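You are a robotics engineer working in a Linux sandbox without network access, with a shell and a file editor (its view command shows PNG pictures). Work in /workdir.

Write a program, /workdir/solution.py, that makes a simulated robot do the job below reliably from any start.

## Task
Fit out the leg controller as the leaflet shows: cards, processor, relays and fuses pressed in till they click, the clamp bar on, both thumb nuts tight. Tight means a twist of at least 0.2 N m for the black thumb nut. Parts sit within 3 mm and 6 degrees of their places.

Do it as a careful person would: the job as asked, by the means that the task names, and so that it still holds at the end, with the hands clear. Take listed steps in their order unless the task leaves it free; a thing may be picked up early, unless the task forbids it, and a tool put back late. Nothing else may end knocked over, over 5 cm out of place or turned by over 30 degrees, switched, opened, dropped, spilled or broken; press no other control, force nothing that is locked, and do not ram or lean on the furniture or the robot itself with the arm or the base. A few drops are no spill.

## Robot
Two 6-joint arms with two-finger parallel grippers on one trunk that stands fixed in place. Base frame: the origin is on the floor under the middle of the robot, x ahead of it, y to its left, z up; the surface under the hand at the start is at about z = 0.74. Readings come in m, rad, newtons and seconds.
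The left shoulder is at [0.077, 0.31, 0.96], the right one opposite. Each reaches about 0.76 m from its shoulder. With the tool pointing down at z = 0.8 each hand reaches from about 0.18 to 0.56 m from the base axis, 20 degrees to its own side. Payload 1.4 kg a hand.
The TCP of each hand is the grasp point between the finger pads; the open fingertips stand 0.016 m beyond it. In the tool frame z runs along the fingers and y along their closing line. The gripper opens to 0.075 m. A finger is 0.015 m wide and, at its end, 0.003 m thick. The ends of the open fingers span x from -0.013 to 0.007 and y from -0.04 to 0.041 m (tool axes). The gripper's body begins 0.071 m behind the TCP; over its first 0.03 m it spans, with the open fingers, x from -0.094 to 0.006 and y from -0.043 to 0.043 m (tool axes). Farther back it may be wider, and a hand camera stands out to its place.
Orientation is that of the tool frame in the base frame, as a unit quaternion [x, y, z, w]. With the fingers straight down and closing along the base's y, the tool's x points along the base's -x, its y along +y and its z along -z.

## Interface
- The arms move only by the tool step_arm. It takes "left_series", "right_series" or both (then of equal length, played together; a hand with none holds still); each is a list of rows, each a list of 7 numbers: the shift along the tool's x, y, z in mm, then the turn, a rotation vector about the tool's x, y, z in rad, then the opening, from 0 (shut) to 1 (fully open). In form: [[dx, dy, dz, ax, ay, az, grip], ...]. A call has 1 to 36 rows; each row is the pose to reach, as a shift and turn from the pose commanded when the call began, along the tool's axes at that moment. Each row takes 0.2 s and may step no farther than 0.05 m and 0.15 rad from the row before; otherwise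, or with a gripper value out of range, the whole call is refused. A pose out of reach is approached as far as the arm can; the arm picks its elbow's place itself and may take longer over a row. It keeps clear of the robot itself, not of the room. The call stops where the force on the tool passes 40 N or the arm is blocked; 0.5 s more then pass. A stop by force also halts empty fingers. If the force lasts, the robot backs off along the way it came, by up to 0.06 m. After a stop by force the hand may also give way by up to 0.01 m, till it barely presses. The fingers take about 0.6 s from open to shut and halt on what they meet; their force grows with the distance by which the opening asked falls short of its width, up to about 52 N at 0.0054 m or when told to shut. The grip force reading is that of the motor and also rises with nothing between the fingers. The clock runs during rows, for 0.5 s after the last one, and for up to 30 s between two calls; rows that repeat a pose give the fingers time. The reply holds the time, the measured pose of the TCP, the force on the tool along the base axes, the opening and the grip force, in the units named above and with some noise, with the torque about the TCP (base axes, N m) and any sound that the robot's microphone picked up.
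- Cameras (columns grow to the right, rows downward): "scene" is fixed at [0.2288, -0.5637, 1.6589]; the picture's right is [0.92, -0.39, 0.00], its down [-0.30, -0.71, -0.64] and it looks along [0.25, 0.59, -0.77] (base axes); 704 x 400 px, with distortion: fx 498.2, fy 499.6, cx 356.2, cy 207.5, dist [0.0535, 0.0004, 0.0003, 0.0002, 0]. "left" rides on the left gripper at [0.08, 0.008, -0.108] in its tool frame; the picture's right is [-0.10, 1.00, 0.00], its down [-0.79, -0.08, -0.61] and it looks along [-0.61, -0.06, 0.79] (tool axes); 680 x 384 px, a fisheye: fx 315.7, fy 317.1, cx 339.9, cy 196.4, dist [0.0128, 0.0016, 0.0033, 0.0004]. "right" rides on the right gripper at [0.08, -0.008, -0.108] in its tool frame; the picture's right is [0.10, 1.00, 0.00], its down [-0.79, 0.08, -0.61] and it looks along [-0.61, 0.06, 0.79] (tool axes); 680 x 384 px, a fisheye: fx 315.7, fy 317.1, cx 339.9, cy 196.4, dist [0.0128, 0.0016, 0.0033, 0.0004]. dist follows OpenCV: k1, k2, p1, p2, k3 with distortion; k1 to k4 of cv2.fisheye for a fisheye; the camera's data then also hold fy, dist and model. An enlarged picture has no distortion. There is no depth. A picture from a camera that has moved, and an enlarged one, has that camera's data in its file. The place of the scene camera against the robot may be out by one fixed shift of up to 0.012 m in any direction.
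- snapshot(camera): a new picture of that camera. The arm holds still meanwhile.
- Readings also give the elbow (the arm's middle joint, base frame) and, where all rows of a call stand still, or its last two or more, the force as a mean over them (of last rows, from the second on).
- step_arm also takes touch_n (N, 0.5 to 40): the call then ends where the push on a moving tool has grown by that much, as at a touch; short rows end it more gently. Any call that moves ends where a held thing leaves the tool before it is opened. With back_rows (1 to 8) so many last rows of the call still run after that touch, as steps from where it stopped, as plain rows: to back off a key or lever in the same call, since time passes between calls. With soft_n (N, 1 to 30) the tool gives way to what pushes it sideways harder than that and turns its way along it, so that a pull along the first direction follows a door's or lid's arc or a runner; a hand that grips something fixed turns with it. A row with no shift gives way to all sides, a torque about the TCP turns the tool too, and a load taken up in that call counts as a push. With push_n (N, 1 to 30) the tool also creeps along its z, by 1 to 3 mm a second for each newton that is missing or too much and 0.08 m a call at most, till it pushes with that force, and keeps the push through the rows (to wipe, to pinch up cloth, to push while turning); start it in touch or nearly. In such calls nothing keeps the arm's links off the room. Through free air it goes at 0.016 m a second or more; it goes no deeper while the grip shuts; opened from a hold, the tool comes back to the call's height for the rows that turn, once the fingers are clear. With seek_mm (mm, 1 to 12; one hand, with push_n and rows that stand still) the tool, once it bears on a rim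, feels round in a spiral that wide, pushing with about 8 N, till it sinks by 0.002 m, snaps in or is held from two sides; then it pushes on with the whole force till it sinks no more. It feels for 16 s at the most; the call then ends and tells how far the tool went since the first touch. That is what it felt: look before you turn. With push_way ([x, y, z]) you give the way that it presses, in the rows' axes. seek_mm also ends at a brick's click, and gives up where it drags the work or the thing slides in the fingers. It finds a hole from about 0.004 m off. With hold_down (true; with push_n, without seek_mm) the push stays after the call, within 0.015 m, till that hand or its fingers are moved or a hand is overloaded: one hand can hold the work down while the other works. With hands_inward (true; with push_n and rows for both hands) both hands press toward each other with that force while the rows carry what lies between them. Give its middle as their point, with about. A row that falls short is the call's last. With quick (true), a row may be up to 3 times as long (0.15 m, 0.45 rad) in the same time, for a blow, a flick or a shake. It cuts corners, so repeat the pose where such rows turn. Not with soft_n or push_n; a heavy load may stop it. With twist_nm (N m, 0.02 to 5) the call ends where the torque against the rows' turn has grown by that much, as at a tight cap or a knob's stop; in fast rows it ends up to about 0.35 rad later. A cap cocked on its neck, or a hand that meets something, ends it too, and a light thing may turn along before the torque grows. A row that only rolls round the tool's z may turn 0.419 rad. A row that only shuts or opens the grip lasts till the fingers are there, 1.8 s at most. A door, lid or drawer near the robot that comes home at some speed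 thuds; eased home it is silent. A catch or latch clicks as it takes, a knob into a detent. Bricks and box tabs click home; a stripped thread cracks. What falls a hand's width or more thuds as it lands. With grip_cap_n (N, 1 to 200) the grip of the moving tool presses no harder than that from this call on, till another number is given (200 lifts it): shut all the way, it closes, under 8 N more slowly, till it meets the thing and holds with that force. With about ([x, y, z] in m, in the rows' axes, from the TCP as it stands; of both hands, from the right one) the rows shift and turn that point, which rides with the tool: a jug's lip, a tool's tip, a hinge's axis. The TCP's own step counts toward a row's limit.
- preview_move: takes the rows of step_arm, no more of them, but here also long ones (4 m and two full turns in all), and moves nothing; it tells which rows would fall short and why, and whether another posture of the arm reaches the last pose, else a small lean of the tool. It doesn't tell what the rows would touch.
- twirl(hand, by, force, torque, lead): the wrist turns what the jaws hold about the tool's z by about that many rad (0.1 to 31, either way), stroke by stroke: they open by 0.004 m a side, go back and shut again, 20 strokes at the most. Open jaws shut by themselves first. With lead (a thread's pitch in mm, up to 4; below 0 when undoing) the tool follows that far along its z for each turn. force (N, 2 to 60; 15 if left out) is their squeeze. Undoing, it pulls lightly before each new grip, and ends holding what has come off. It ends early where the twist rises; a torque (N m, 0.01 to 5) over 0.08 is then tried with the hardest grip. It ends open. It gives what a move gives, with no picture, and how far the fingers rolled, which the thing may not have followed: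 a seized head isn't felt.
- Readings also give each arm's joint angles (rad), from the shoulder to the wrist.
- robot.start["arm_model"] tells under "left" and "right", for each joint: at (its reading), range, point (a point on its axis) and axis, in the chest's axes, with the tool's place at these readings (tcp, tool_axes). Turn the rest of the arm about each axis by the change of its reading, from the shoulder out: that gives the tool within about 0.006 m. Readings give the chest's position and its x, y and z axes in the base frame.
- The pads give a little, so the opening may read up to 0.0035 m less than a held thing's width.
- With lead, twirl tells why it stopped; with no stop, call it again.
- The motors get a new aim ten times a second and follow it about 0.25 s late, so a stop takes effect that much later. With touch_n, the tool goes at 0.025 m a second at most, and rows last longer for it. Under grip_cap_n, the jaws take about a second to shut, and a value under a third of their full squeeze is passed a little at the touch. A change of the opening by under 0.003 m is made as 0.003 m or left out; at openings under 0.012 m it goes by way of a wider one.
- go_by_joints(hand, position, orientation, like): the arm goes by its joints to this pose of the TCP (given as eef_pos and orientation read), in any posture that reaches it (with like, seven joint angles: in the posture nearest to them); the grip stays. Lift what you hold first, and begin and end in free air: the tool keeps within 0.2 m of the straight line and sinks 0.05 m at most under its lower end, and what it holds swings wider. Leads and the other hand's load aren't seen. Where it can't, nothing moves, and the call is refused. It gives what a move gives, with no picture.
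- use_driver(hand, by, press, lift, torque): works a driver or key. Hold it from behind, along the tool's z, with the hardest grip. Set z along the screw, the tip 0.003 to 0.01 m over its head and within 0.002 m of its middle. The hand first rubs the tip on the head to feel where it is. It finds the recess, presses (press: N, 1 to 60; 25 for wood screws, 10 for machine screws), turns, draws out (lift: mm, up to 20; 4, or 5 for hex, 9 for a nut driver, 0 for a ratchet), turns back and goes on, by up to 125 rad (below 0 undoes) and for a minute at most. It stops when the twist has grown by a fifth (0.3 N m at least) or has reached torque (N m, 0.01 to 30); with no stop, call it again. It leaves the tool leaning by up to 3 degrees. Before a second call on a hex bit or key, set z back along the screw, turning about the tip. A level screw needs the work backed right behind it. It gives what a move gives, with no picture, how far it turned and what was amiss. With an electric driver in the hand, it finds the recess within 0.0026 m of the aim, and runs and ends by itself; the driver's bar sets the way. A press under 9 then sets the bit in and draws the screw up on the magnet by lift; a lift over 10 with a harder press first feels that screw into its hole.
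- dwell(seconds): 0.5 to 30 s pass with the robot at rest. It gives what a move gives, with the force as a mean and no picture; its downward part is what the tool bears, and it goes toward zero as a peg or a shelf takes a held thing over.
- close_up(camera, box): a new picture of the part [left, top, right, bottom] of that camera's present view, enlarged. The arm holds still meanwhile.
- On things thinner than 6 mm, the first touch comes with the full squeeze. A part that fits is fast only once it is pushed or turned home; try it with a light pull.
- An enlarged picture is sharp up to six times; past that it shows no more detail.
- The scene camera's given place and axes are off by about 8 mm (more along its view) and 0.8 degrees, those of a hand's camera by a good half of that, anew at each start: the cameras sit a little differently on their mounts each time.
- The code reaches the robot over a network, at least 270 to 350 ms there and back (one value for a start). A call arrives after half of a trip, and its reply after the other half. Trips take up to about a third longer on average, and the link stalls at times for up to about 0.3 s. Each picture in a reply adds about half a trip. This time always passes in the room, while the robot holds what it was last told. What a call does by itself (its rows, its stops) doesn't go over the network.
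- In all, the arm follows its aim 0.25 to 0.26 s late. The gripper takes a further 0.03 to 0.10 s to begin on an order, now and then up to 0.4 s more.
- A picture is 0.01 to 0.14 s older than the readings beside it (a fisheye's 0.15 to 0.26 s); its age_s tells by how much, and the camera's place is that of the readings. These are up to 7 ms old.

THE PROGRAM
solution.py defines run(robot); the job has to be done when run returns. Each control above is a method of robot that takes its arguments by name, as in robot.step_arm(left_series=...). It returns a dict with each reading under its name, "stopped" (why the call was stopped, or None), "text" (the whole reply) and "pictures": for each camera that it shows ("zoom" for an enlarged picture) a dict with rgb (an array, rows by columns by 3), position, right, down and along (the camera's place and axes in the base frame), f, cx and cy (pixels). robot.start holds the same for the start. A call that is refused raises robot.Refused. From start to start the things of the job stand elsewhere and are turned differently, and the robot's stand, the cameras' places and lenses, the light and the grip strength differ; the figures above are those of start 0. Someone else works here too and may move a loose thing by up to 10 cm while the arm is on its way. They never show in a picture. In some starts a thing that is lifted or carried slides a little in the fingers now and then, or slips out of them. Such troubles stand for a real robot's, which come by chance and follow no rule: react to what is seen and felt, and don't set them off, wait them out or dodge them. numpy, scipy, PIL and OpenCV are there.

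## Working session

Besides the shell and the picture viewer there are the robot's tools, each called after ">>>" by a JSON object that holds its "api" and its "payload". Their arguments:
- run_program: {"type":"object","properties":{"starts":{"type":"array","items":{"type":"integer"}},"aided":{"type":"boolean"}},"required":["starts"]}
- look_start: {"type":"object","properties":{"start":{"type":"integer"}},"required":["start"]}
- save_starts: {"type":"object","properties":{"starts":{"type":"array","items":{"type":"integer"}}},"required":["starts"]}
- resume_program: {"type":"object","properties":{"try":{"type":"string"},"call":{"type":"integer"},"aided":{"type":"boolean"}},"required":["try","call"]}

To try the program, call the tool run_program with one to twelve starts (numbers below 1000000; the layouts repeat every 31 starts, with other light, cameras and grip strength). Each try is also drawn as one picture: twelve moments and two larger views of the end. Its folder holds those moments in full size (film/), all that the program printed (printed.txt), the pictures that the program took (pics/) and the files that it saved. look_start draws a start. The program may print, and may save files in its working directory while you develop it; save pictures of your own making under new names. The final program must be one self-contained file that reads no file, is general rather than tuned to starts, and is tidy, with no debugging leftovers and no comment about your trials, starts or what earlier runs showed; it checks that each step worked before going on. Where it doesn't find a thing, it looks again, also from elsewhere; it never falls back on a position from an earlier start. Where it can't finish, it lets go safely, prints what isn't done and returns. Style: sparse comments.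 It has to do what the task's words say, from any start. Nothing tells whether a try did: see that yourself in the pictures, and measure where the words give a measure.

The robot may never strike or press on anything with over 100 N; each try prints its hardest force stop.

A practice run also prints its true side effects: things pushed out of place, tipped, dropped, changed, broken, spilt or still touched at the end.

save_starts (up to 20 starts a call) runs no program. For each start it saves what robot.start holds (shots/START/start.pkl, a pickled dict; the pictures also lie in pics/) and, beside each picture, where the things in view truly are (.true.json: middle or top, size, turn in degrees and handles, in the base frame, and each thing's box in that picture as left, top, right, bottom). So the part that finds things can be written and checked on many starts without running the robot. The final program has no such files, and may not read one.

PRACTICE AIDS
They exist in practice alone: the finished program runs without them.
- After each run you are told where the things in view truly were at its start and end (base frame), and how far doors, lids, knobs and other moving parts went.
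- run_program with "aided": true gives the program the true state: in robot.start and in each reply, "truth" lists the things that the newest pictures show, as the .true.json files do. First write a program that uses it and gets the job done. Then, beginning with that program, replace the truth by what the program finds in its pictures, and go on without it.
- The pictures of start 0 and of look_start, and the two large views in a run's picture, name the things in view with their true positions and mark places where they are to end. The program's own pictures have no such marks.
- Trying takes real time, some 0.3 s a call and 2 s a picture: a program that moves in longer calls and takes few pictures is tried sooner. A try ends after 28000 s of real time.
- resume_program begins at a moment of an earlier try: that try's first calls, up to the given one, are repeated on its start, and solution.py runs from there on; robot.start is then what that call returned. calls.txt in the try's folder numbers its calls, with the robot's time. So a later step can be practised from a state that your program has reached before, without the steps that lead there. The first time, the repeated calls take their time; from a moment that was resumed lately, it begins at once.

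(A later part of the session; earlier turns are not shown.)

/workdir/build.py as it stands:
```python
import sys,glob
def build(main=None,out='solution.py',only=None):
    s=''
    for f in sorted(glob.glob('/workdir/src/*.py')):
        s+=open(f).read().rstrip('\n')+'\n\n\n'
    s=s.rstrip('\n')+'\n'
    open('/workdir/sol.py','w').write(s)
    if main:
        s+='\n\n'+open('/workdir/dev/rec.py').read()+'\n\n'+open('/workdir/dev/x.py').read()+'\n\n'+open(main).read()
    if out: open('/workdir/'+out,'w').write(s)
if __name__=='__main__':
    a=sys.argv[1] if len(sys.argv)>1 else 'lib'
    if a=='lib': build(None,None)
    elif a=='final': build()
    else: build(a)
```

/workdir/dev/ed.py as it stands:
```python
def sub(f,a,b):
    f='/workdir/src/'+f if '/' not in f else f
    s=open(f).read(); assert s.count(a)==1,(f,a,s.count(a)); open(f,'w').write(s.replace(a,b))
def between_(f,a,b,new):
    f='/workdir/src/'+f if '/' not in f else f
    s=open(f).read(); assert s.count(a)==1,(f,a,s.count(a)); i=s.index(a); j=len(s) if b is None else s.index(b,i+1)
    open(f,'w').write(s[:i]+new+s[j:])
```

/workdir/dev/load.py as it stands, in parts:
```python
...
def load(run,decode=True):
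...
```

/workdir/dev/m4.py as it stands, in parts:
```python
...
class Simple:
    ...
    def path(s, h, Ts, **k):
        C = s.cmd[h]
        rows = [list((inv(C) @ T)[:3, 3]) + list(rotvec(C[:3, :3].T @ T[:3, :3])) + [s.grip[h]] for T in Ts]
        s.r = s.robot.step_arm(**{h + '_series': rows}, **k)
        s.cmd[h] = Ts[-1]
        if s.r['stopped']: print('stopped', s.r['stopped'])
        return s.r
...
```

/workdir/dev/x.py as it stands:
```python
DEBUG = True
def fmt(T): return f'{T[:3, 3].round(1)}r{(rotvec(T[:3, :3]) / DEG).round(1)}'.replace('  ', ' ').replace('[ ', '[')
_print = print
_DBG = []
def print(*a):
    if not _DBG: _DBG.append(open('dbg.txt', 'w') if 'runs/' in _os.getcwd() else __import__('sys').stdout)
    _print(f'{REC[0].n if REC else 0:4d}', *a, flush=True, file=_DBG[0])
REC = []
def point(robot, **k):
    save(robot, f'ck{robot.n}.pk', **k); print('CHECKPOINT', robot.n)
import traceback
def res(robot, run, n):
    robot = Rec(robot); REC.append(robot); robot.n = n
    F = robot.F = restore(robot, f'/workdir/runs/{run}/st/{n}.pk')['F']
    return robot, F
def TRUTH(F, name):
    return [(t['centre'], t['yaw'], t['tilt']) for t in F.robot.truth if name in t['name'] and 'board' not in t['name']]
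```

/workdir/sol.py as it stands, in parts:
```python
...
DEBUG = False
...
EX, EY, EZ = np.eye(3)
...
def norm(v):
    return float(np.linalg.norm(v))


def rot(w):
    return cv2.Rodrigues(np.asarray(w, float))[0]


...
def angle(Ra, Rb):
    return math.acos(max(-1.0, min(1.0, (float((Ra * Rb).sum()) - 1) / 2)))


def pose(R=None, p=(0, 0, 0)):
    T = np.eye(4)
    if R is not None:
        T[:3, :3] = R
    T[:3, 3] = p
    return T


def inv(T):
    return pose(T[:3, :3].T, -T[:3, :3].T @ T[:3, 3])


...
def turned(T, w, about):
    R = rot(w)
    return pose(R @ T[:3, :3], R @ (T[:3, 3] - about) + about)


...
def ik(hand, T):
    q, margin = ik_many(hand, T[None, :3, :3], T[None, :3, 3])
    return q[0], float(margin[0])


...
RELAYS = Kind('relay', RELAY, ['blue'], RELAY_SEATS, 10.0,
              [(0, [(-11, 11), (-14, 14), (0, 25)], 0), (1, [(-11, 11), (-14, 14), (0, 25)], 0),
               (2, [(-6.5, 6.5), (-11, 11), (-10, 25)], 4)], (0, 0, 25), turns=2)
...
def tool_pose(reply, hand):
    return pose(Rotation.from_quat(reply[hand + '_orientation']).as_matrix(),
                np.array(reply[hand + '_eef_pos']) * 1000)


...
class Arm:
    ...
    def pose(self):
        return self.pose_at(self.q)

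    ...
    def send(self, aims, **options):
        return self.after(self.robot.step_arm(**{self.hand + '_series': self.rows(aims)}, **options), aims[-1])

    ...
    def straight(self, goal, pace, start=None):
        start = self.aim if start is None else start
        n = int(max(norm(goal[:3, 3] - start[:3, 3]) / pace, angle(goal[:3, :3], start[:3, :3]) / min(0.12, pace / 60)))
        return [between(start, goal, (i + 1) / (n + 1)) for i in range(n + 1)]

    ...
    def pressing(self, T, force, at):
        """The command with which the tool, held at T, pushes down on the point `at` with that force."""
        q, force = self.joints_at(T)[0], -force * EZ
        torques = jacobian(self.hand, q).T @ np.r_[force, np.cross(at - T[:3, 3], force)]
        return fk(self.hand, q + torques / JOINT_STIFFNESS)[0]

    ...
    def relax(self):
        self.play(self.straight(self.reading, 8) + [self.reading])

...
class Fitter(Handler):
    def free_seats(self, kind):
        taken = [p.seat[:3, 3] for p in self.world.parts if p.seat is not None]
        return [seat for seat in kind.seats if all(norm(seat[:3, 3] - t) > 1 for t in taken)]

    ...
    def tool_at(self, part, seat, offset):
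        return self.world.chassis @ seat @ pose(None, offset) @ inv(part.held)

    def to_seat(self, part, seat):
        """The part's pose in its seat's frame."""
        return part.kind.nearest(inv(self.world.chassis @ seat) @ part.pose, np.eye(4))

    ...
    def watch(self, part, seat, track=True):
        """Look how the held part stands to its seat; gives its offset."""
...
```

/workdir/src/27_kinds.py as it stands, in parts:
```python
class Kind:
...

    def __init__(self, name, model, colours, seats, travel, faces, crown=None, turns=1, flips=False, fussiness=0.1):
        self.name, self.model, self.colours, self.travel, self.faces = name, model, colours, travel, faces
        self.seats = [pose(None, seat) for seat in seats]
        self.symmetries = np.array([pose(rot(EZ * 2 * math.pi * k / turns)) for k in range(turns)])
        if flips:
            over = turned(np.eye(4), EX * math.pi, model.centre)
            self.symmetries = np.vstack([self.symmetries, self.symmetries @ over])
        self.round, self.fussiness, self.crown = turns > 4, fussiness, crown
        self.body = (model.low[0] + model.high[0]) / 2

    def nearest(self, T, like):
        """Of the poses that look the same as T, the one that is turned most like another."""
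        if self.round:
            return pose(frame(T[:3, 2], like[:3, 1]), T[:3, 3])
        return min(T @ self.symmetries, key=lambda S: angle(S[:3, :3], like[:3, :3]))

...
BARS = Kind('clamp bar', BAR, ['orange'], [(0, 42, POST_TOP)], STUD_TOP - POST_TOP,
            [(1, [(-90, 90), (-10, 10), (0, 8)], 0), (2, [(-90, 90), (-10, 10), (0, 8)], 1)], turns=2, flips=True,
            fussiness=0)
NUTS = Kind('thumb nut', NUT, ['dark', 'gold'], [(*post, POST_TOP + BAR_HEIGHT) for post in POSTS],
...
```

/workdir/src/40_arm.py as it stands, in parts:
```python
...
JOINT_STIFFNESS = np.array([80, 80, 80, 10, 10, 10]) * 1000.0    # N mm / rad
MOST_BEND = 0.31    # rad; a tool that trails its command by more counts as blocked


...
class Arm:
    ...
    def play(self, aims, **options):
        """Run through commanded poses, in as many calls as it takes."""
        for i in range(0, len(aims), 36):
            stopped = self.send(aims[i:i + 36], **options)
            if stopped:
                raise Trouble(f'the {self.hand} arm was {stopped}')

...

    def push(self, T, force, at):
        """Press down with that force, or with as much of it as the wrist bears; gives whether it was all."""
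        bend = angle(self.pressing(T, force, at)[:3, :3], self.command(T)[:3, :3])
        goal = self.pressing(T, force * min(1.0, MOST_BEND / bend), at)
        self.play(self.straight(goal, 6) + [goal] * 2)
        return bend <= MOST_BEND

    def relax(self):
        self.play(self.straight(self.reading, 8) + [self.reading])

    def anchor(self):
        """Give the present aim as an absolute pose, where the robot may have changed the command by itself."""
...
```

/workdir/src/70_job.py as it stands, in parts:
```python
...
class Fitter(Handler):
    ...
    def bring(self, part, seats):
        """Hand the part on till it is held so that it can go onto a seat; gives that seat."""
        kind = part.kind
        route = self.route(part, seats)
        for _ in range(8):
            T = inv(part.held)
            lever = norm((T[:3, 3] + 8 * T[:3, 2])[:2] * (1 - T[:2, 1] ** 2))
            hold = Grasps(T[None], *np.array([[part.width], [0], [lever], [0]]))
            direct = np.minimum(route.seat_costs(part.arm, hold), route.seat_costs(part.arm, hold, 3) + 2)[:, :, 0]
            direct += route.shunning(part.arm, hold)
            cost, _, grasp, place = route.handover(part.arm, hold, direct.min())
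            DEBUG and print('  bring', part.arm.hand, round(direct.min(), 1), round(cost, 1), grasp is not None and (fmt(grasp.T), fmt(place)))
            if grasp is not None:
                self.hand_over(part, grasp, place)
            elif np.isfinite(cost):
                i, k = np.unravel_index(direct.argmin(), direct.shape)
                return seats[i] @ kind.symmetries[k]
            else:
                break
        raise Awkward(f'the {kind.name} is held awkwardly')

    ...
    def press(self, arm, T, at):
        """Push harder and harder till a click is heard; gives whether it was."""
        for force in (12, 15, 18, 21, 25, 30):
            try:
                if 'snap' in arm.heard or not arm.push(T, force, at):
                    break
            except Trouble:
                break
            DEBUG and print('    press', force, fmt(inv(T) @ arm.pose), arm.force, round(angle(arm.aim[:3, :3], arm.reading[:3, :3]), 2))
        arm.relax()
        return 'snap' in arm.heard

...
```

```bash
cd /workdir && export OMP_NUM_THREADS=1 OPENBLAS_NUM_THREADS=1; python3 -m dev.tr 031_start8 742 751 right | cut -c1-200; grep -h -i "blocked" runs/0[01]*/calls.txt | cut -c1-160 | head; cat dev/b3.py; ls runs/038_start14/st | sort -n | awk '$1+0>460 && $1+0<500' | tr '\n' ' '
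```

```text
742 step_arm 8 [ 7.   0.4 12.1] [499.6  86.2 798.2] [1.0, 0.5, -0.5] 16.9 {'touch_n': 0.5} stopped in row 2 (right hand): the force on the tool changed
743 pic []
744 step_arm 17 [77.5 28.3 30.7] [497.   85.2 795.3] [3.02, 1.05, 12.18] 16.9 {} 
745 step_arm 9 [16.3  5.6  9.1] [496.   84.1 794. ] [-1.1, -2.7, 14.92] 16.9 {} 
746 step_arm 6 [ 0.1 -0.1 -0. ] [496.1  84.1 794. ] [-0.63, -1.47, 15.19] 16.9 {} 
747 step_arm 8 [ 0.1 -0.1 -0. ] [495.9  83.9 793.9] [1.41, 0.63, 15.22] 16.9 {} 
748 step_arm 10 [ 0. -0. -0.] [496.2  84.  794.1] [-2.61, -3.12, 14.12] 16.9 {} 
749 step_arm 14 [ 0.1 -0.1 -0. ] [499.5  85.5 797.6] [-4.0, -4.5, 2.6] 16.9 {} stopped in row 8 (right hand): the arm was blocked; the comm
750 step_arm 2 [0. 0. 0.] [499.5  85.5 797.9] [-5.07, -4.26, 1.64] 16.9 {} 
751 step_arm 1 [0. 0. 0.] [498.1  84.4 796. ] [-0.9, -0.67, 1.01] 26.0 {} 
def run(robot):
    robot = Rec(robot); REC.append(robot); t0 = _time.time()
    F = robot.F = Fitter(robot); F.ready(); F.survey()
    try:
        F.persist(F.fit, BARS)
        F.persist(F.fit, NUTS)
    except Exception:
        print(traceback.format_exc()[-900:])
461.pk 463.pk 466.pk 474.pk 478.pk 483.pk 485.pk 487.pk 490.pk 499.pk 
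```

```bash
cd /workdir && cat > dev/p1.py <<'E'
def run(robot):
    robot, F = res(robot, '038_start14', 474)
    arm = F.arms[0]; part = arm.part
    seat = min(F.free_seats(RELAYS), key=lambda s: norm(F.to_seat(part, s)[:3, 3]))
    F.watch(part, seat, track=False)
    T, at = F.tool_at(part, seat, [0, 0, 1]), (F.world.chassis @ seat)[:3, 3]
    for force in (14, 16, 18, 21, 24, 28):
        goal = arm.pressing(T, force, at)
        rows = arm.straight(goal, 9) + [goal] * 4
        print(force, len(rows), round(norm(goal[:3, 3] - arm.reading[:3, 3])), round(angle(goal[:3, :3], arm.reading[:3, :3]), 2))
        stopped = arm.send(rows)
        print(stopped, arm.heard, arm.force, fmt(F.to_seat(part, seat)))
        arm.relax()
        F.watch(part, seat, track=False)
        print(TRUTH(F, 'relay'), TRUTH(F, 'chassis'))
        if 'snap' in arm.heard: break
E
python3 build.py dev/p1.py
```

```text
(no output)
```

>>> {"api": "resume_program", "payload": {"try": "038_start14", "call": 474, "aided": true}}

```text
start 14: the program ran to its end; ended at 1121 s after 19 calls; force stops 0; side effects: ctl relay is still touched; picture: runs/039_start14/film.png
truly, at the start (base frame, m): leg controller chassis middle [0.518, 0.067, 0.785], turned -1.0 degrees; orange clamp bar middle [0.545, 0.345, 0.763], turned -79.0 degrees; purple motor card middle [0.465, 0.413, 0.775], turned -79.0 degrees; purple motor card middle [0.476, 0.358, 0.775], turned -79.0 degrees; purple motor card middle [0.46, 0.321, 0.763], turned -79.0 degrees; purple motor card middle [0.503, 0.214, 0.756], turned 174.0 degrees; yellow blade fuse middle [0.518, -0.28, 0.755], turned 28.0 degrees; green blade fuse middle [0.48, -0.065, 0.744], turned -105.0 degrees; orange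 blade fuse middle [0.745, -0.345, 0.744], turned -167.0 degrees; red blade fuse middle [0.484, -0.179, 0.755], turned -8.0 degrees; blue power relay middle [0.573, -0.206, 0.762], turned 150.0 degrees; blue power relay middle [0.401, -0.209, 0.754], turned 170.0 degrees; red processor module middle [0.522, -0.097, 0.76], turned 23.0 degrees; black thumb nut middle [0.45, 0.448, 0.758], turned -66.0 degrees; black thumb nut middle [0.63, 0.226, 0.751], turned 162.0 degrees; motor card board middle [0.537, 0.344, 0.753], turned -79.0 degrees
truly, at the end (base frame, m): leg controller chassis middle [0.436, 0.13, 0.785], turned -49.0 degrees; orange clamp bar middle [0.549, 0.35, 0.763], turned -78.0 degrees; purple motor card middle [0.434, 0.196, 0.787], turned -49.0 degrees; purple motor card middle [0.458, 0.168, 0.788], turned -49.0 degrees; purple motor card middle [0.481, 0.141, 0.787], turned -49.0 degrees; purple motor card middle [0.505, 0.114, 0.787], turned -49.0 degrees; yellow blade fuse middle [0.518, -0.28, 0.755], turned 28.0 degrees; green blade fuse middle [0.48, -0.065, 0.744], turned -105.0 degrees; orange blade fuse middle [0.745, -0.345, 0.744], turned -167.0 degrees; red blade fuse middle [0.484, -0.179, 0.755], turned -8.0 degrees; blue power relay middle [0.448, 0.057, 0.783], turned -49.0 degrees; blue power relay middle [0.409, -0.008, 0.787], turned -82.0 degrees; red processor module middle [0.418, 0.093, 0.779], turned -49.0 degrees; black thumb nut middle [0.452, 0.452, 0.758], turned -65.0 degrees; black thumb nut middle [0.63, 0.227, 0.75], turned 156.0 degrees; fuse and relay board middle [0.53, -0.23, 0.753], turned -90.0 degrees
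```

```bash
cd /workdir && cut -c1-260 runs/039_start14/dbg.txt; export OMP_NUM_THREADS=1 OPENBLAS_NUM_THREADS=1; cat runs/039_start14/printed.txt | tail -5; tail -22 runs/039_start14/calls.txt | cut -c1-150
```

```text
 475     offset [0.1 -0.1 6.8]r[-0.1 0.3 0.2]
 475 14 30 204 3.09
 476 None  [6.  1.7 0. ] [-8.6 18.6 8.2]r[-9. -4.8 47.8]
 478       pushed? 0.09 0.26 [-11.9  -7.5  -0.2]
 478     offset [-213.7 -62.  43.9]r[-3.8  3.7 -81.4]
 478 [([0.516, 0.023, 0.782], 2.0, 3), ([0.406, -0.042, 0.823], -82.0, 13)] [([0.454, 0.059, 0.785], 2.0, 0)]
 478 16 25 184 1.77
 479 None  [-15.6   -4.62  12.75] [-116.5 -30.3  3.3]r[-4.2 14.9 41.1]
 481       pushed? 0.03 0.05 [ 19.1 -13.5   1.5]
 481     offset [-191.3  44.  44.6]r[16.6  9.5 -87.8]
 481 [([0.449, 0.057, 0.783], -49.0, 4), ([0.427, 0.058, 0.82], -90.0, 18)] [([0.436, 0.13, 0.785], -49.0, 0)]
 481 18 24 131 1.64
 482 None  [-2.01  1.41  1.76] [-49.4 19.7 -19.8]r[-3.6 2.2 47.5]
 484       pushed? 0.04 0.05 [19.5 -9.8 -0.7]
 484     offset [-186.5 -36.5  20.8]r[5.  1.7 -82.1]
 484 [([0.448, 0.057, 0.783], -49.0, 3), ([0.433, -0.022, 0.799], -83.0, 30)] [([0.436, 0.13, 0.785], -49.0, 0)]
 484 21 23 160 1.75
 485 None  [-1.27  0.4   3.49] [-47.4 10.1 -19.6]r[-5.  1.8 47. ]
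 487       pushed? 0.03 0.05 [16.6  1.5  2.4]
 487     offset [-198.8 -29.8  15.1]r[4.1  3.8 -82.5]
 487 [([0.448, 0.057, 0.783], -49.0, 3), ([0.421, -0.015, 0.793], -83.0, 29)] [([0.436, 0.13, 0.785], -49.0, 0)]
 487 24 23 161 1.75
 488 None  [-4.76  2.56  6.49] [-49.  5.3 -19.8]r[-6.  2.1 46.6]
 490       pushed? 0.04 0.05 [9.  1.7 2.2]
 490     offset [-199.8 -26.5  17.1]r[4.1  4.6 -82.8]
 490 [([0.448, 0.057, 0.783], -49.0, 3), ([0.42, -0.012, 0.795], -83.0, 28)] [([0.436, 0.13, 0.785], -49.0, 0)]
 490 28 23 172 1.75
 491 None  [-3.38  0.56  9.15] [-44.5 -3.6 -20.3]r[-8.  2. 46.1]
 493       pushed? 0.04 0.04 [5.5 2.6 0.3]
 493     offset [-211.3 -23.3  10.2]r[3.2  7. -82.9]
 493 [([0.448, 0.057, 0.783], -49.0, 3), ([0.409, -0.008, 0.787], -82.0, 26)] [([0.436, 0.13, 0.785], -49.0, 0)]
472 1048.1 s step_arm
473 1051.8 s step_arm
474 1054.6 s step_arm
475 1054.9 s close_up
476 1057.6 s step_arm
477 1063.4 s step_arm
478 1063.8 s close_up
479 1070.1 s step_arm
480 1075.2 s step_arm
481 1075.5 s close_up
482 1081.6 s step_arm
483 1086.4 s step_arm
484 1086.8 s close_up
485 1092.7 s step_arm
486 1097.8 s step_arm
487 1098.1 s close_up
488 1104.0 s step_arm
489 1109.1 s step_arm
490 1109.4 s close_up
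491 1115.4 s step_arm
492 1120.7 s step_arm
493 1121.0 s close_up
```

```bash
cd /workdir && python3 - <<'E'
import sys; sys.path.insert(0,'/workdir')
from dev.ed import *
sub('src/70_job.py',"""                return seats[i] @ kind.symmetries[k]
""","""                part.held = part.held @ inv(kind.symmetries[k])
                return seats[i]
""")
sub('src/27_kinds.py',"turns=1, flips=False, fussiness=0.1","turns=1, fussiness=0.1")
sub('src/27_kinds.py',"""        if flips:
            over = turned(np.eye(4), EX * math.pi, model.centre)
            self.symmetries = np.vstack([self.symmetries, self.symmetries @ over])
""","")
sub('src/27_kinds.py',"""turns=2, flips=True,
            fussiness=0)""","turns=2, fussiness=0)")
sub('dev/p1.py',"    F.watch(part, seat, track=False)\n    T,","    part.held = inv(arm.pose) @ RELAYS.nearest(part.pose, F.world.chassis @ seat)\n    F.watch(part, seat, track=False)\n    T,")
E
python3 build.py dev/p1.py
```

```text
(no output)
```

>>> {"api": "resume_program", "payload": {"try": "038_start14", "call": 474, "aided": true}}

```text
start 14: the program ran to its end; ended at 1070 s after 7 calls; force stops 0; side effects: ctl relay is still touched; picture: runs/040_start14/film.png
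truly, at the start (base frame, m): leg controller chassis middle [0.518, 0.067, 0.785], turned -1.0 degrees; orange clamp bar middle [0.545, 0.345, 0.763], turned -79.0 degrees; purple motor card middle [0.465, 0.413, 0.775], turned -79.0 degrees; purple motor card middle [0.476, 0.358, 0.775], turned -79.0 degrees; purple motor card middle [0.46, 0.321, 0.763], turned -79.0 degrees; purple motor card middle [0.503, 0.214, 0.756], turned 174.0 degrees; yellow blade fuse middle [0.518, -0.28, 0.755], turned 28.0 degrees; green blade fuse middle [0.48, -0.065, 0.744], turned -105.0 degrees; orange blade fuse middle [0.745, -0.345, 0.744], turned -167.0 degrees; red blade fuse middle [0.484, -0.179, 0.755], turned -8.0 degrees; blue power relay middle [0.573, -0.206, 0.762], turned 150.0 degrees; blue power relay middle [0.401, -0.209, 0.754], turned 170.0 degrees; red processor module middle [0.522, -0.097, 0.76], turned 23.0 degrees; black thumb nut middle [0.45, 0.448, 0.758], turned -66.0 degrees; black thumb nut middle [0.63, 0.226, 0.751], turned 162.0 degrees; motor card board middle [0.537, 0.344, 0.753], turned -79.0 degrees
truly, at the end (base frame, m): leg controller chassis middle [0.518, 0.066, 0.785], turned 0.0 degrees; orange clamp bar middle [0.545, 0.345, 0.763], turned -79.0 degrees; purple motor card middle [0.467, 0.108, 0.787], turned 0.0 degrees; purple motor card middle [0.503, 0.108, 0.788], turned 0.0 degrees; purple motor card middle [0.539, 0.108, 0.787], turned 0.0 degrees; purple motor card middle [0.575, 0.108, 0.787], turned 0.0 degrees; green blade fuse middle [0.48, -0.065, 0.744], turned -105.0 degrees; orange blade fuse middle [0.745, -0.345, 0.744], turned -167.0 degrees; red blade fuse middle [0.484, -0.179, 0.755], turned -8.0 degrees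; blue power relay middle [0.58, 0.028, 0.781], turned -1.0 degrees; blue power relay middle [0.618, 0.028, 0.781], turned -1.0 degrees; red processor module middle [0.536, 0.028, 0.777], turned 0.0 degrees; black thumb nut middle [0.45, 0.448, 0.758], turned -66.0 degrees; black thumb nut middle [0.63, 0.226, 0.751], turned 162.0 degrees; controller leaflet middle [0.796, 0.121, 0.873], turned -86.0 degrees; fuse and relay board middle [0.53, -0.23, 0.753], turned -90.0 degrees
```

```bash
cd /workdir && cut -c1-260 runs/040_start14/dbg.txt
```

```text
 475     offset [0.2 -0.1 6.7]r[-0.  0.2 0.2]
 475 14 19 130 0.35
 476       ! stopped in row 19 (left hand): the arm was blocked; the commanded pose is now the measured one None
 476 stopped in row 19 (left hand): the arm was blocked; the commanded pose is now the measured one  [-1.81  1.29 14.07] [0.4 -0.5 4.3]r[-0.2 -0.1 0.1]
 478     offset [0.1 -0.1 5.3]r[-0.2 -0.2 0.2]
 478 [([0.58, 0.028, 0.781], -1.0, 1), ([0.618, 0.027, 0.785], 0.0, 0)] [([0.518, 0.066, 0.785], 0.0, 0)]
 478 16 21 146 0.41
 479       ! stopped in row 21 (left hand): the arm was blocked; the commanded pose is now the measured one snap
 479 stopped in row 21 (left hand): the arm was blocked; the commanded pose is now the measured one snap [ 0.48 -0.29 14.1 ] [0.3 -0.1 0.9]r[-0.5 -0.6 0.2]
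 481       pushed? 0.42 0.43 [0.  0.1 0.8]
 481     offset [-0.1 0.  1.1]r[-0.2 -0.6 0.1]
 481 [([0.58, 0.028, 0.781], -1.0, 1), ([0.618, 0.028, 0.781], -1.0, 1)] [([0.518, 0.066, 0.785], 0.0, 0)]
```

```bash
cd /workdir && cat > dev/p1.py <<'E'
def run(robot):
    robot, F = res(robot, '038_start14', 474)
    arm = F.arms[0]; part = arm.part
    seat = min(F.free_seats(RELAYS), key=lambda s: norm(F.to_seat(part, s)[:3, 3]))
    part.held = inv(arm.pose) @ RELAYS.nearest(part.pose, F.world.chassis @ seat)
    F.watch(part, seat, track=False)
    T, at = F.tool_at(part, seat, [0, 0, 1]), (F.world.chassis @ seat)[:3, 3]
    for force in (14, 16, 18, 21, 24, 28):
        goal = arm.pressing(T, force, at)
        start = arm.aim
        rows = arm.straight(goal, 14) + [goal] * 4
        print(force, len(rows), round(norm(goal[:3, 3] - arm.reading[:3, 3])), round(angle(goal[:3, :3], arm.reading[:3, :3]), 2))
        stopped = arm.send(rows + arm.straight(start, 25, goal))
        print(stopped, arm.heard, arm.force, fmt(F.to_seat(part, seat)))
        arm.relax()
        F.watch(part, seat, track=False)
        print(TRUTH(F, 'relay'), TRUTH(F, 'chassis'))
E
python3 build.py dev/p1.py
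```

```text
(no output)
```

>>> {"api": "resume_program", "payload": {"try": "038_start14", "call": 474, "aided": true}}

```text
start 14: the program ran to its end; ended at 1101 s after 19 calls; force stops 0; side effects: ctl relay is still touched; picture: runs/041_start14/film.png
truly, at the start (base frame, m): leg controller chassis middle [0.518, 0.067, 0.785], turned -1.0 degrees; orange clamp bar middle [0.545, 0.345, 0.763], turned -79.0 degrees; purple motor card middle [0.465, 0.413, 0.775], turned -79.0 degrees; purple motor card middle [0.476, 0.358, 0.775], turned -79.0 degrees; purple motor card middle [0.46, 0.321, 0.763], turned -79.0 degrees; purple motor card middle [0.503, 0.214, 0.756], turned 174.0 degrees; yellow blade fuse middle [0.518, -0.28, 0.755], turned 28.0 degrees; green blade fuse middle [0.48, -0.065, 0.744], turned -105.0 degrees; orange blade fuse middle [0.745, -0.345, 0.744], turned -167.0 degrees; red blade fuse middle [0.484, -0.179, 0.755], turned -8.0 degrees; blue power relay middle [0.573, -0.206, 0.762], turned 150.0 degrees; blue power relay middle [0.401, -0.209, 0.754], turned 170.0 degrees; red processor module middle [0.522, -0.097, 0.76], turned 23.0 degrees; black thumb nut middle [0.45, 0.448, 0.758], turned -66.0 degrees; black thumb nut middle [0.63, 0.226, 0.751], turned 162.0 degrees; motor card board middle [0.537, 0.344, 0.753], turned -79.0 degrees
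truly, at the end (base frame, m): leg controller chassis middle [0.518, 0.066, 0.785], turned 0.0 degrees; orange clamp bar middle [0.545, 0.345, 0.763], turned -79.0 degrees; purple motor card middle [0.467, 0.108, 0.787], turned 0.0 degrees; purple motor card middle [0.503, 0.108, 0.788], turned 0.0 degrees; purple motor card middle [0.539, 0.108, 0.787], turned 0.0 degrees; purple motor card middle [0.575, 0.108, 0.787], turned 0.0 degrees; green blade fuse middle [0.48, -0.065, 0.744], turned -105.0 degrees; orange blade fuse middle [0.745, -0.345, 0.744], turned -167.0 degrees; red blade fuse middle [0.484, -0.179, 0.755], turned -8.0 degrees; blue power relay middle [0.58, 0.028, 0.781], turned 0.0 degrees; blue power relay middle [0.618, 0.028, 0.781], turned -1.0 degrees; red processor module middle [0.536, 0.028, 0.777], turned 0.0 degrees; black thumb nut middle [0.45, 0.448, 0.758], turned -66.0 degrees; black thumb nut middle [0.63, 0.226, 0.751], turned 162.0 degrees; controller leaflet middle [0.796, 0.121, 0.873], turned -86.0 degrees; fuse and relay board middle [0.53, -0.23, 0.753], turned -90.0 degrees
```

```bash
cd /workdir && cut -c1-260 runs/041_start14/dbg.txt
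```

```text
 475     offset [0.2 -0.1 6.7]r[-0.  0.2 0.2]
 475 14 14 130 0.35
 476 None  [ 3.1 -2.2 -1.5] [0.9 0.4 4.8]r[-0.3 -0.1 0.2]
 478       pushed? 0.43 0.46 [0.6 0.8 0.2]
 478     offset [-0. -0.2 5. ]r[-0.2 -0.1 0.2]
 478 [([0.58, 0.028, 0.781], -1.0, 1), ([0.618, 0.028, 0.785], 0.0, 0)] [([0.518, 0.066, 0.785], 0.0, 0)]
 478 16 15 146 0.41
 479       ! None snap
 479 None snap [ 4.1 -3.1 -1.9] [0.6 0.1 1.2]r[-0.3 -0.  0.1]
 481       pushed? 0.42 0.44 [0.3 0.4 0.4]
 481     offset [-0.1 -0.  0.9]r[-0. -0.1 0. ]
 481 [([0.58, 0.028, 0.781], -1.0, 1), ([0.618, 0.028, 0.781], -1.0, 0)] [([0.518, 0.066, 0.785], 0.0, 0)]
 481 18 16 160 0.45
 482 None snap [-6.2  4.5 -2. ] [-0.3 -1.  0.2]r[-0.2 0.2 -0.2]
 484     offset [0.1 -0.  1. ]r[0. 0.3 0. ]
 484 [([0.58, 0.028, 0.781], -1.0, 1), ([0.618, 0.028, 0.781], -1.0, 0)] [([0.518, 0.066, 0.785], 0.0, 0)]
 484 21 18 185 0.52
 485 None snap [-8.6  5.   0.6] [-0.2 -0.9 0.2]r[-0.3 0.3 -0.1]
 487       pushed? 0.43 0.42 [-0.1 -0.8  0. ]
 487     offset [0.1 0. 1.1]r[-0.2 0.4 0. ]
 487 [([0.58, 0.028, 0.781], -1.0, 1), ([0.618, 0.028, 0.781], -1.0, 1)] [([0.518, 0.066, 0.785], 0.0, 0)]
 487 24 19 210 0.6
 488 None snap [-5.   2.8 -0.4] [0.2 0.1 0.4]r[-0.3 0.2 0.1]
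 490       pushed? 0.43 0.43 [0.2 0.  0.2]
 490     offset [0.1 0.1 1.1]r[-0.1 0.4 0.1]
 490 [([0.58, 0.028, 0.781], 0.0, 1), ([0.618, 0.028, 0.781], 0.0, 1)] [([0.518, 0.066, 0.785], 0.0, 0)]
 490 28 22 241 0.7
 491       ! stopped in row 20 (left hand): the arm was blocked; the commanded pose is now the measured one None
 491 stopped in row 20 (left hand): the arm was blocked; the commanded pose is now the measured one snap [-4.5  3.9  1.7] [-0.3 -0.7 -0.5]r[-0.8 -0.3 -0.1]
 493       pushed? 0.43 0.44 [-0.6 -0.4 -0.2]
 493     offset [0. 0.2 1. ]r[-0.7 -0.4 -0. ]
 493 [([0.58, 0.028, 0.781], 0.0, 1), ([0.618, 0.028, 0.781], -1.0, 1)] [([0.518, 0.066, 0.785], 0.0, 0)]
```

```bash
cd /workdir && python3 - <<'E'
import sys; sys.path.insert(0,'/workdir')
from dev.ed import *
sub('src/40_arm.py',"MOST_BEND = 0.31    # rad; a tool that trails its command by more counts as blocked\n","")
between_('src/40_arm.py',"    def push(self, T, force, at):","    def relax(self):",'''    def push(self, T, force, at):
        goal = self.pressing(T, force, at)
        self.play(self.straight(goal, 6) + [goal] * 2)

    def thrust(self, T, force, at):
        """Press down hard and ease off again in one call: the arm bends too far to be left so."""
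        start, goal = self.aim, self.pressing(T, force, at)
        pace = max(9, norm(goal[:3, 3] - start[:3, 3]) / 16)
        return not self.send(self.straight(goal, pace) + [goal] * 4 + self.straight(start, 25, goal))

''')
between_('src/70_job.py',"        for force in (12, 15, 18, 21, 25, 30):","        arm.relax()\n        return 'snap'",'''        for force in (13, 16, 19, 22, 25):
            if 'snap' in arm.heard or not arm.thrust(T, force, at):
                break
            DEBUG and print('    press', force, fmt(inv(T) @ arm.pose))
''')
E
cat dev/ed.py; sed -n '/def press/,/def plug_in/p' src/70_job.py; W=200 dev/lg 038_start0 400 560 | head -80
```

```text
def sub(f,a,b):
    f='/workdir/src/'+f if '/' not in f else f
    s=open(f).read(); assert s.count(a)==1,(f,a,s.count(a)); open(f,'w').write(s.replace(a,b))
def between_(f,a,b,new):
    f='/workdir/src/'+f if '/' not in f else f
    s=open(f).read(); assert s.count(a)==1,(f,a,s.count(a)); i=s.index(a); j=len(s) if b is None else s.index(b,i+1)
    open(f,'w').write(s[:i]+new+s[j:])
    def press(self, arm, T, at):
        """Push harder and harder till a click is heard; gives whether it was."""
        for force in (13, 16, 19, 22, 25):
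            if 'snap' in arm.heard or not arm.thrust(T, force, at):
                break
            DEBUG and print('    press', force, fmt(inv(T) @ arm.pose))
        arm.relax()
        return 'snap' in arm.heard

    def plug_in(self, part, seat):
 401 offset [0.5 0.5 16.6]r[-0. -0. 0.1]
 407 landed [-1. 0.7 7.1]r[-0.1 0.3 0.1] [0.45 0.36]
 410 offset [-2.1 -7.3 18.8]r[0.7 0.9 0.6]
 418 offset [-0.6 0.3 15.1]r[0.1 0.2 -0. ]
 423 landed [1.2 0. 7.2]r[-0.1 -0.1 0.1] [ 0.45 -0.27]
 426 offset [0.1 -6.5 21.9]r[0.6 0.5 0.8]
 430 TROUBLE Trouble the processor does not find its slots 
 433 bring right 3.2 3.2 False
 435 offset [1.1 -10.1 47.3]r[0. -0.2 -0.1]
 440 offset [-0.4 -1.5 16.8]r[-0. 0.2 -0.3]
 444 landed [-1.3 -0. 7.6]r[-0.1 0.2 0. ] [0. 0.]
 447 offset [-1.5 -7. 23.2]r[0.2 0.5 0.6]
 454 offset [1.1 -0.5 15.3]r[0.2 -0.1 -0.3]
 459 landed [-1.2 -0.5 7.2]r[0. 0.2 -0. ] [ 0.06 -0.46]
 462 offset [-2.4 -7.6 19.3]r[0.3 0.6 0.6]
 469 offset [0.8 0.5 16.7]r[-0.1 -0.1 0.1]
 473 landed [0.7 2.3 7. ]r[0.1 -0.2 -0.1] [-0.03 0.93]
 476 offset [1.8 -7.5 20.8]r[0.8 -0.1 0.3]
 480 TROUBLE Trouble the processor does not find its slots 
 483 bring right 5.2 5.2 False
 485 offset [0.9 -11.5 46. ]r[0.1 0.2 -0.3]
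 490 offset [0.6 -0.4 19.1]r[-0. -0.2 0. ]
 497 landed [-1.5 0.2 7.3]r[-0.1 0.5 0. ] [0. 0.]
 500 offset [-2.5 -7.7 20.8]r[0.7 0.8 0.6]
 508 offset [0.1 0.8 15.1]r[0.1 0.1 0.3]
 513 landed [1.8 0.1 2.9]r[-0. -0.6 -0.1] [ 0.17 -0.43]
 516 offset [0.9 -7.6 17.5]r[0.8 -0.1 0.4]
 524 offset [1.6 -1.3 17. ]r[0.1 -0.3 -0.1]
 529 landed [0.4 0.7 7.6]r[0. -0.3 0.2] [ 0.23 -0.39]
 532 offset [-1.1 -6.7 22.7]r[0.5 0.4 0.6]
 536 TROUBLE Trouble the processor does not find its slots 
 539 bring right 7.2 7.2 False
 541 offset [1.5 -11.3 46. ]r[-0. -0.1 -0. ]
 546 offset [1.2 -1.8 17.5]r[-0.1 -0.2 -0.2]
 552 landed [-1.4 1.7 6.9]r[0. 0.2 0.2] [0. 0.]
 555 offset [-1.5 -4.8 19.8]r[0.7 0.7 0.7]
 559 offset [-15.2 -7.9 0.5]r[-0. -0.2 0.6]
```

```bash
cd /workdir && export OMP_NUM_THREADS=1 OPENBLAS_NUM_THREADS=1; cat > dev/sag.py <<'E'
from dev.re import *
from sol import *
def row(r): return pose(rot(np.array(r[3:6])),r[:3])
run,h,a,b=sys.argv[1],sys.argv[2],int(sys.argv[3]),int(sys.argv[4])
L=[e for e in load(run,False) if e[1]!='note']
aim=tool_pose(L[0][3],h)
for n,name,k,r in L[1:]:
    if h+'_eef_pos' not in r: continue
    T=tool_pose(r,h); rows=k.get(h+'_series')
    if name=='go_by_joints' and k['hand']==h: aim=pose(Rotation.from_quat(k['orientation']).as_matrix(),np.array(k['position'])*1000)
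    elif rows:
        aim=T if r['stopped'] else aim@row(rows[-1])
        if a<=n<=b: print(n,len(rows),T[:3,3].round(),'lead',(aim[:3,3]-T[:3,3]).round(1),((ik(h,aim)[0]-ik(h,T)[0])*1000).round().astype(int),r.get(h+'_mean force',r[h+'_contact_force']),round(r[h+'_finger_gap']*1000))
E
python3 -m dev.sag 038_start0 right 430 452 | cut -c6-;  python3 -m dev.sag 038_start0 right 552 575| cut -c6-; grep -h -A1 "bring.*False" runs/038_start*/dbg.txt | grep -v -e bring -e '--' -e TROUBLE -e pushed -e way| head -0; for s in 0 8 9 14; do echo $s $(dev/lg 038_start$s | grep -A2 "bring.*False" | grep offset | awk -F'[][]' '$2~/ [2-5][0-9]\.[0-9 ]*$/{printf "[%s]", $2}' | head -c 420); done
```

```text
430 6 [510.  18. 815.] lead [ -6.5   5.6 -22.6] [ 17  37  19 -41 -12  23] [1.3, 0.6, 0.2] 25
432 5 [515.  13. 830.] lead [ -4.7   5.1 -14.9] [ 13  14  35 -49  -5   8] [0.6, 1.1, -0.2] 25
434 5 [508.  22. 838.] lead [ -4.4   6.3 -15.5] [ 16  23  20 -38 -10  16] [-1.74, -1.77, -1.29] 25
436 3 [508.  25. 837.] lead [ -7.    5.7 -22.7] [ 17  32  29 -45 -10  18] [1.7, 0.2, -0.1] 25
437 5 [505.  27. 827.] lead [ -7.8   5.2 -26. ] [ 18  39  28 -47 -12  22] [0.9, -0.1, 0.8] 25
438 4 [503.  28. 816.] lead [ -8.2   5.1 -25.9] [ 17  43  20 -40  -6  18] [0.0, 0.4, 0.1] 25
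439 6 [501.  30. 807.] lead [ -8.3   5.6 -25.8] [ 18  43  20 -44  -6  17] [0.1, -0.7, 1.6] 25
441 3 [502.  30. 803.] lead [ -9.5   5.7 -25.5] [ 20  38  28 -48  -9  18] [-0.1, 0.3, 0.2] 25
442 6 [501.  31. 799.] lead [ -9.6   5.4 -25.6] [ 19  39  28 -48  -8  19] [0.0, -0.1, 0.3] 25
443 3 [500.  30. 798.] lead [ -8.7   6.3 -26.3] [ 19  42  26 -54  -7  19] [1.2, 0.3, 1.3] 25
444 4 [500.  30. 798.] lead [ -8.1   6.7 -28.8] [ 19  47  28 -63  -6  20] [-0.4, -1.0, 1.8] 25
445 9 [501.  27. 796.] lead [-29.1 -16.4 -42.1] [ 8 61 27 55 -3 10] [0.99, 1.71, 1.77] 25
446 8 [505.  22. 814.] lead [ -4.5   4.7 -17.6] [ 14  22  30 -51 -11  14] [6.0, 5.7, -1.2] 25
448 4 [510.  16. 829.] lead [ -3.5   5.7 -15.3] [ 12  20  25 -46  -3  10] [-0.2, 0.2, -1.6] 25
449 3 [511.  17. 829.] lead [ -5.6   5.  -20.9] [ 14  23  41 -59  -6  14] [1.0, 0.5, -0.2] 25
450 5 [511.  17. 822.] lead [ -7.1   4.4 -24.7] [ 15  31  40 -58  -7  16] [-0.1, -0.1, -0.2] 25
451 8 [509.  16. 814.] lead [ -7.5   4.3 -25.9] [ 17  40  27 -48 -12  20] [0.1, 0.1, -0.1] 25
452 3 [505.  20. 809.] lead [ -7.    6.4 -24.1] [ 19  42  17 -44 -11  19] [-1.6, -1.1, -0.8] 25
552 5 [501.  29. 797.] lead [ -4.1   6.  -26.9] [ 14  49  18 -63  -6  17] [0.0, 0.1, 2.5] 25
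553 9 [501.  27. 796.] lead [-27.1 -19.2 -41.9] [  5  59  30  52 -12   9] [3.53, 3.7, 2.54] 25
554 8 [505.  24. 810.] lead [ -3.9   3.3 -14.2] [ 11  13  34 -49  -8  11] [-0.8, 0.1, -1.8] 25
556 11 [491.  13. 792.] lead [-17.4  -5.3 -37.7] [ 13  62  24 -10  -9  17] [-2.41, -1.44, 3.87] 25
557 2 [493.  13. 789.] lead [-19.3  -5.2 -34.5] [  13  116 -113  146   -4   25] [-2.45, -0.91, 9.28] 25
560 2 [493.  15. 791.] lead [ 0.7 -0.4 -0.6] [-1  5 -7  5 -1  1] [-0.4, 0.2, -0.7] 25
561 3 [493.  14. 791.] lead [1.4 0.8 3.9] [  0  -2 -12  12  -3   4] [-0.1, -0.1, 0.4] 25
562 4 [492.  14. 796.] lead [2.7 1.6 7.8] [ -1 -10 -10   8  -1   5] [-0.9, 0.3, -0.8] 25
563 4 [494.  16. 807.] lead [1.6 0.6 5.9] [  0 -10  -3   3  -2   2] [1.4, 0.5, 0.6] 25
564 5 [494.  15. 810.] lead [1.4 1.1 7.2] [  1 -10  -9  11  -5   3] [0.8, -0.1, -1.1] 25
565 4 [498.  23. 816.] lead [ 0.2  1.4 -0.7] [  3  10 -17  12  -5   5] [-2.4, -1.7, -0.8] 25
566 7 [501.  31. 808.] lead [-0.   0.9 -0.2] [  1   7 -14  12   0   1] [-6.9, -6.2, 0.3] 25
568 3 [502.  31. 808.] lead [-1.   0.4 -3.1] [ 1  7 -2  0  2  0] [0.4, -0.3, 0.3] 25
569 4 [500.  31. 802.] lead [-0.2  0.5 -2. ] [ 1  5 -3 -1  0 -1] [-2.4, -1.9, 0.5] 25
570 4 [501.  32. 802.] lead [-0.6  0.1 -4.5] [ 1  8  2 -7 -1 -2] [-0.3, 0.6, 0.7] 25
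571 3 [500.  31. 799.] lead [-0.2 -0.1 -3.7] [ 0  6  3 -8  0 -3] [-0.1, -0.3, 0.7] 25
572 2 [500.  31. 798.] lead [ 0.3  0.5 -4.7] [  1   8   4 -14  -1  -4] [-1.4, 0.2, 1.4] 25
573 4 [500.  30. 798.] lead [ 0.7  0.8 -6.8] [  1  11   9 -25  -1  -6] [-0.1, -1.3, 2.3] 25
574 11 [500.  29. 795.] lead [-27.8 -19.3 -40.6] [ 1 57 29 58  5  5] [-2.71, -2.03, 7.48] 25
575 8 [501.  30. 796.] lead [-1.  -1.  -1.3] [ 0  2  0  5  1 -1] [-1.6, -0.8, -0.3] 25
0 [8.6 3.1 34.1][4.3 1.7 33.1][-0.9 -0.6 31.7][-4. -2. 33.3][2.4 -6.9 56.7][1.1 -10.1 47.3][0.9 -11.5 46. ][1.5 -11.3 46. ][0.9 1.4 34.9][-0.3 1.7 21.3][1.8 0.1 37. ][0.4 1.3 38.6][-1.2 0.7 20.5][0.9 1.2 37.6][0.4 1.8 20.1][-0. -0.8 37.7][-2.2 4.2 42.9][0.2 0.9 21.4][-2.8 0.4 42.6][-0. 1.8 31.2][0.4 -3.2 35.3][-0.3 0. 23.4][-1. 4.4 36. ][-0.6 1.8 20.7]
8 [-0.7 -2.5 30.6][1.4 -5.7 33.6][0.5 -6.1 33.7][-2.1 2.6 29.6][1.6 1.1 33.5][-1.5 6.6 36.8][-0.1 -1.1 21.4][0.9 6.1 34.1][-0.3 -1.1 37.4]
9 [-3.2 -2.1 33.2][-1. -2.8 30.9][-2.3 1.6 34.2][-0.9 -1.1 34.7][2.3 2.6 31.5][0.9 0.5 35.3][1.1 -1.4 35.9][1.9 0.1 21.3][0.7 0. 36.8][5. 0.3 42.2][-1.4 -1.7 40. ][0.7 1.2 21.6][-1.4 -1.7 40.1]
14 [0.7 3.6 31.6][-2.9 2.6 33.7][-4.3 -2.7 35. ][-1.8 1.9 32.2][-2.1 -2.1 30.8][0.3 -1.3 37.6][-0. 0. 21.5][1.5 0.1 35.2][9.3 -5.7 30.7][-1.6 1.5 21. ][-6.2 2.7 33.5][5.6 -1.2 35.5]
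```

```bash
cd /workdir && export OMP_NUM_THREADS=1 OPENBLAS_NUM_THREADS=1; python3 -m dev.sag 038_start0 right 300 400 | cut -c6- | awk 'NR%2==1' | cut -c1-110 | head -40; W=200 dev/lg 038_start0 330 400 | grep -e '!' -e plan -e bring -e shut -e TROUBLE
```

```text
320 21 [ 544. -133.  865.] lead [ -4.7   6.3 -25.6] [ 16  33  40 -51  -4  10] [-2.33, -1.73, 0.07] 75
324 11 [ 567. -156.  851.] lead [ -7.2   3.7 -24.4] [  8   0  98 -83   1   8] [1.5, 0.0, 0.46] 37
327 4 [ 563. -155.  829.] lead [ -8.   5. -25.] [ 12  10  79 -73  -5  21] [-0.3, -0.2, 0.7] 37
329 7 [ 558. -150.  802.] lead [ -8.6   5.8 -23.6] [ 15  15  63 -65  -9  17] [-0.5, -0.4, 0.8] 37
332 4 [ 560. -149.  791.] lead [ -8.6   4.7 -25.8] [ 13  18  66 -74  -9  13] [-1.1, 0.5, 1.4] 37
334 2 [ 560. -150.  783.] lead [ -9.6   4.8 -27. ] [ 14  19  69 -76 -13  13] [0.0, -0.4, 1.1] 37
336 9 [ 565. -154.  842.] lead [ -4.8   4.8 -15.1] [ 10 -19  98 -87   1  12] [-0.4, 1.4, -0.9] 25
339 36 [383.  99. 972.] lead [ -6.5   6.5 -17.4] [ 24  53  23 -84 -20   6] [1.6, 1.3, -2.3] 25
353 1 [356.  93. 866.] lead [ -5.9   5.4 -21. ] [ 22  74  -3 -68 -19  16] [0.16, -0.59, 0.55] 34
355 26 [ 276. -455.  994.] lead [ -6.3   5.4 -13.5] [ 13 -28  86 -54 -17  21] [-0.7, 2.0, -1.4] 34
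362 4 [ 464. -151.  909.] lead [ -5.9   7.8 -19.8] [  18   11   70 -124    9   65] [-0.1, -0.6, 0.6] 34
364 4 [ 459. -130.  893.] lead [ -6.2   7.3 -16.5] [  19    5   66 -127   -1   66] [2.2, -0.9, 0.4] 34
367 4 [ 457. -114.  887.] lead [ -6.4   6.7 -20.3] [  18   25   52 -116   -3   53] [0.7, -1.0, -0.7] 34
369 7 [ 457. -101.  879.] lead [ -7.3   8.4 -22.2] [  23   31   51 -123   -6   59] [-1.8, -0.4, 1.3] 34
371 1 [ 458. -100.  878.] lead [ -8.1   8.8 -22.4] [  24   32   49 -117   -7   55] [-0.42, -1.4, 0.36] 25
377 31 [507.  26. 847.] lead [ -6.8   5.  -27. ] [ 16  42  24 -41  -8  13] [0.96, 0.54, 1.18] 25
380 3 [505.  28. 832.] lead [ -7.5   5.1 -26.2] [ 17  40  25 -44  -8  19] [0.1, -0.7, 0.0] 25
382 3 [503.  28. 816.] lead [ -9.2   5.9 -26.7] [ 20  41  26 -46  -8  18] [0.9, -0.5, 0.3] 25
385 3 [499.  30. 803.] lead [ -8.1   5.5 -26.2] [ 18  46  16 -42  -7  18] [0.1, 0.0, 0.1] 25
387 2 [500.  30. 798.] lead [ -6.6   5.8 -24.4] [ 15  42  19 -49  -4  19] [1.2, 0.5, 1.5] 25
389 2 [501.  29. 798.] lead [ -5.8   6.5 -25. ] [ 15  45  17 -54  -3  19] [-2.0, -1.0, 1.2] 25
391 9 [501.  26. 797.] lead [-27.8 -19.1 -42.9] [  7  59  34  49 -17  10] [2.04, 3.07, 2.25] 25
394 3 [510.  16. 826.] lead [ -4.6   5.2 -14.9] [ 12  17  28 -43  -1  11] [-1.5, 0.1, -1.5] 25
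396 4 [511.  16. 823.] lead [ -6.8   3.9 -24.6] [ 16  33  34 -52 -14  16] [0.7, 0.9, 0.6] 25
398 3 [507.  19. 810.] lead [ -7.    5.6 -23.9] [ 17  42  14 -38  -8  17] [-1.9, -2.1, 0.5] 25
400 5 [501.  31. 807.] lead [ -7.9   5.9 -23. ] [ 18  41  11 -33  -7  18] [-5.5, -4.4, 0.3] 25
 335 shut 25.2 26.0
 338 bring right inf 9.1 ('[0. -6.2 -7.6]r[-23.5 23.5 87.8]', '[328.5 121.5 854.8]r[60.3 -105.9 121.7]')
 352 shut 27.0 28.0
 357 bring left inf 4.7 ('[-6.8 4. 21.9]r[0. 150. 0.]', '[448.6 -81.9 880.2]r[72.1 86. -75.3]')
 371 shut 24.8 26.0
 376 bring right 1.2 1.2 False
```

```bash
cd /workdir && export OMP_NUM_THREADS=1 OPENBLAS_NUM_THREADS=1; python3 -m dev.sag 038_start0 right 1 320 | cut -c6- > /tmp/s.txt; awk -F'[][]' '{split($4,a," "); d=a[3]-p; if (d>11||d<-11) print prev"\n"$0"\n"; p=a[3]; prev=$0}' /tmp/s.txt | cut -c1-110 | tail -22; tail -22 /tmp/s.txt | cut -c1-110;  grep '!' runs/038_start0/dbg.txt | head -12 | cut -c1-200
```

```text
202 1 [ 319. -122.  869.] lead [ -2.4   7.1 -18.1] [  25   47   30 -109   13   50] [-0.84, 0.03, 0.18] 43
204 15 [467.   4. 884.] lead [ -1.7   7.4 -18.3] [ 16  53   2 -91  -4  36] [-1.86, -0.48, 0.43] 43
218 1 [467.   5. 885.] lead [ -1.8   6.8 -18.9] [ 15  52   6 -93  -6  39] [-1.44, 0.02, 0.36] 52
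219 10 [468. -53. 915.] lead [  0.4   4.9 -13.3] [  10   27   27 -105    1   52] [-2.6, 2.3, -0.7] 52
220 19 [ 275. -456.  996.] lead [ -4.7   6.4 -15.6] [ 14 -23  89 -59  -9  22] [1.4, 0.1, 0.3] 52
263 22 [395.  22. 904.] lead [ -3.7   7.  -21.4] [ 18  42  33 -95  -8  36] [-1.28, -0.27, 0.13] 52
265 4 [392.  31. 898.] lead [ -4.2   7.7 -23. ] [ 22  47  29 -95 -17  45] [-1.5, -0.7, 1.0] 52
266 4 [388.  42. 886.] lead [ -3.4   7.1 -20.7] [ 19  48  15 -74 -15  34] [-2.8, -2.7, 1.5] 52
267 4 [385.  51. 879.] lead [ -1.9   7.9 -20.1] [ 19  52   5 -70 -14  26] [-4.6, -3.5, 0.9] 52
268 7 [384.  61. 874.] lead [ -2.    7.5 -22. ] [ 18  53  18 -98 -17  45] [-2.1, -1.1, 1.3] 52
270 4 [384.  68. 870.] lead [ -4.    7.1 -21.7] [ 19  51  23 -99 -15  44] [-0.1, -1.5, 0.9] 52
271 4 [383.  76. 869.] lead [ -4.6   6.3 -23.4] [ 18  54  21 -91 -18  40] [0.4, -1.0, 0.6] 52
272 7 [380.  82. 865.] lead [ -4.1   6.2 -23.8] [ 17  58  18 -95 -16  47] [0.3, 0.3, 0.3] 52
273 2 [380.  83. 862.] lead [ -3.6   5.7 -22.4] [ 15  58  10 -78 -11  35] [1.2, -0.4, 0.5] 52
274 2 [380.  82. 861.] lead [ -2.7   6.  -20.4] [ 14  56   3 -67  -7  26] [-0.4, -2.1, 0.7] 52
275 1 [381.  82. 861.] lead [ -3.5   6.1 -20.1] [ 14  55   3 -65  -6  27] [-1.67, -0.89, 0.58] 43
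279 1 [378.  86. 863.] lead [ -0.5   2.4 -22.4] [  8  54   8 -61 -21  30] [-1.7, -0.06, 0.4] 43
281 28 [472.  -3. 885.] lead [ -2.9   4.5 -21. ] [ 10  25  45 -93   3  43] [-2.65, -0.09, 0.79] 43
293 1 [472.  -4. 885.] lead [ -3.    4.9 -20.8] [ 11  23  48 -97   1  45] [-1.37, 0.13, 0.72] 52
294 10 [483. -56. 931.] lead [ -0.4   3.6 -21.6] [  7  12  65 -98   2  36] [-4.6, 1.0, 0.2] 52
295 17 [ 276. -456.  996.] lead [ -6.2   6.5 -15.6] [ 15 -27  94 -59 -14  19] [1.4, 0.2, 1.1] 52
320 21 [ 544. -133.  865.] lead [ -4.7   6.3 -25.6] [ 16  33  40 -51  -4  10] [-2.33, -1.73, 0.07] 75
  65       ! None snap
 103       ! stopped in row 2 (left hand): it sank and bears again, or is held from two sides; the commanded pose is now the measured one snap
 237       ! stopped in row 2 (left hand): it sank and bears again, or is held from two sides; the commanded pose is now the measured one snap
 312       ! stopped in row 2 (left hand): it sank and bears again, or is held from two sides; the commanded pose is now the measured one snap
 582       ! None snap
 663       ! None snap
 747       ! None snap
 800       ! None snap
 858       ! None snap
 914       ! None snap
 952       ! stopped in row 2 (right hand): it sank and bears again, or is held from two sides; the commanded pose is now the measured one snap
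```

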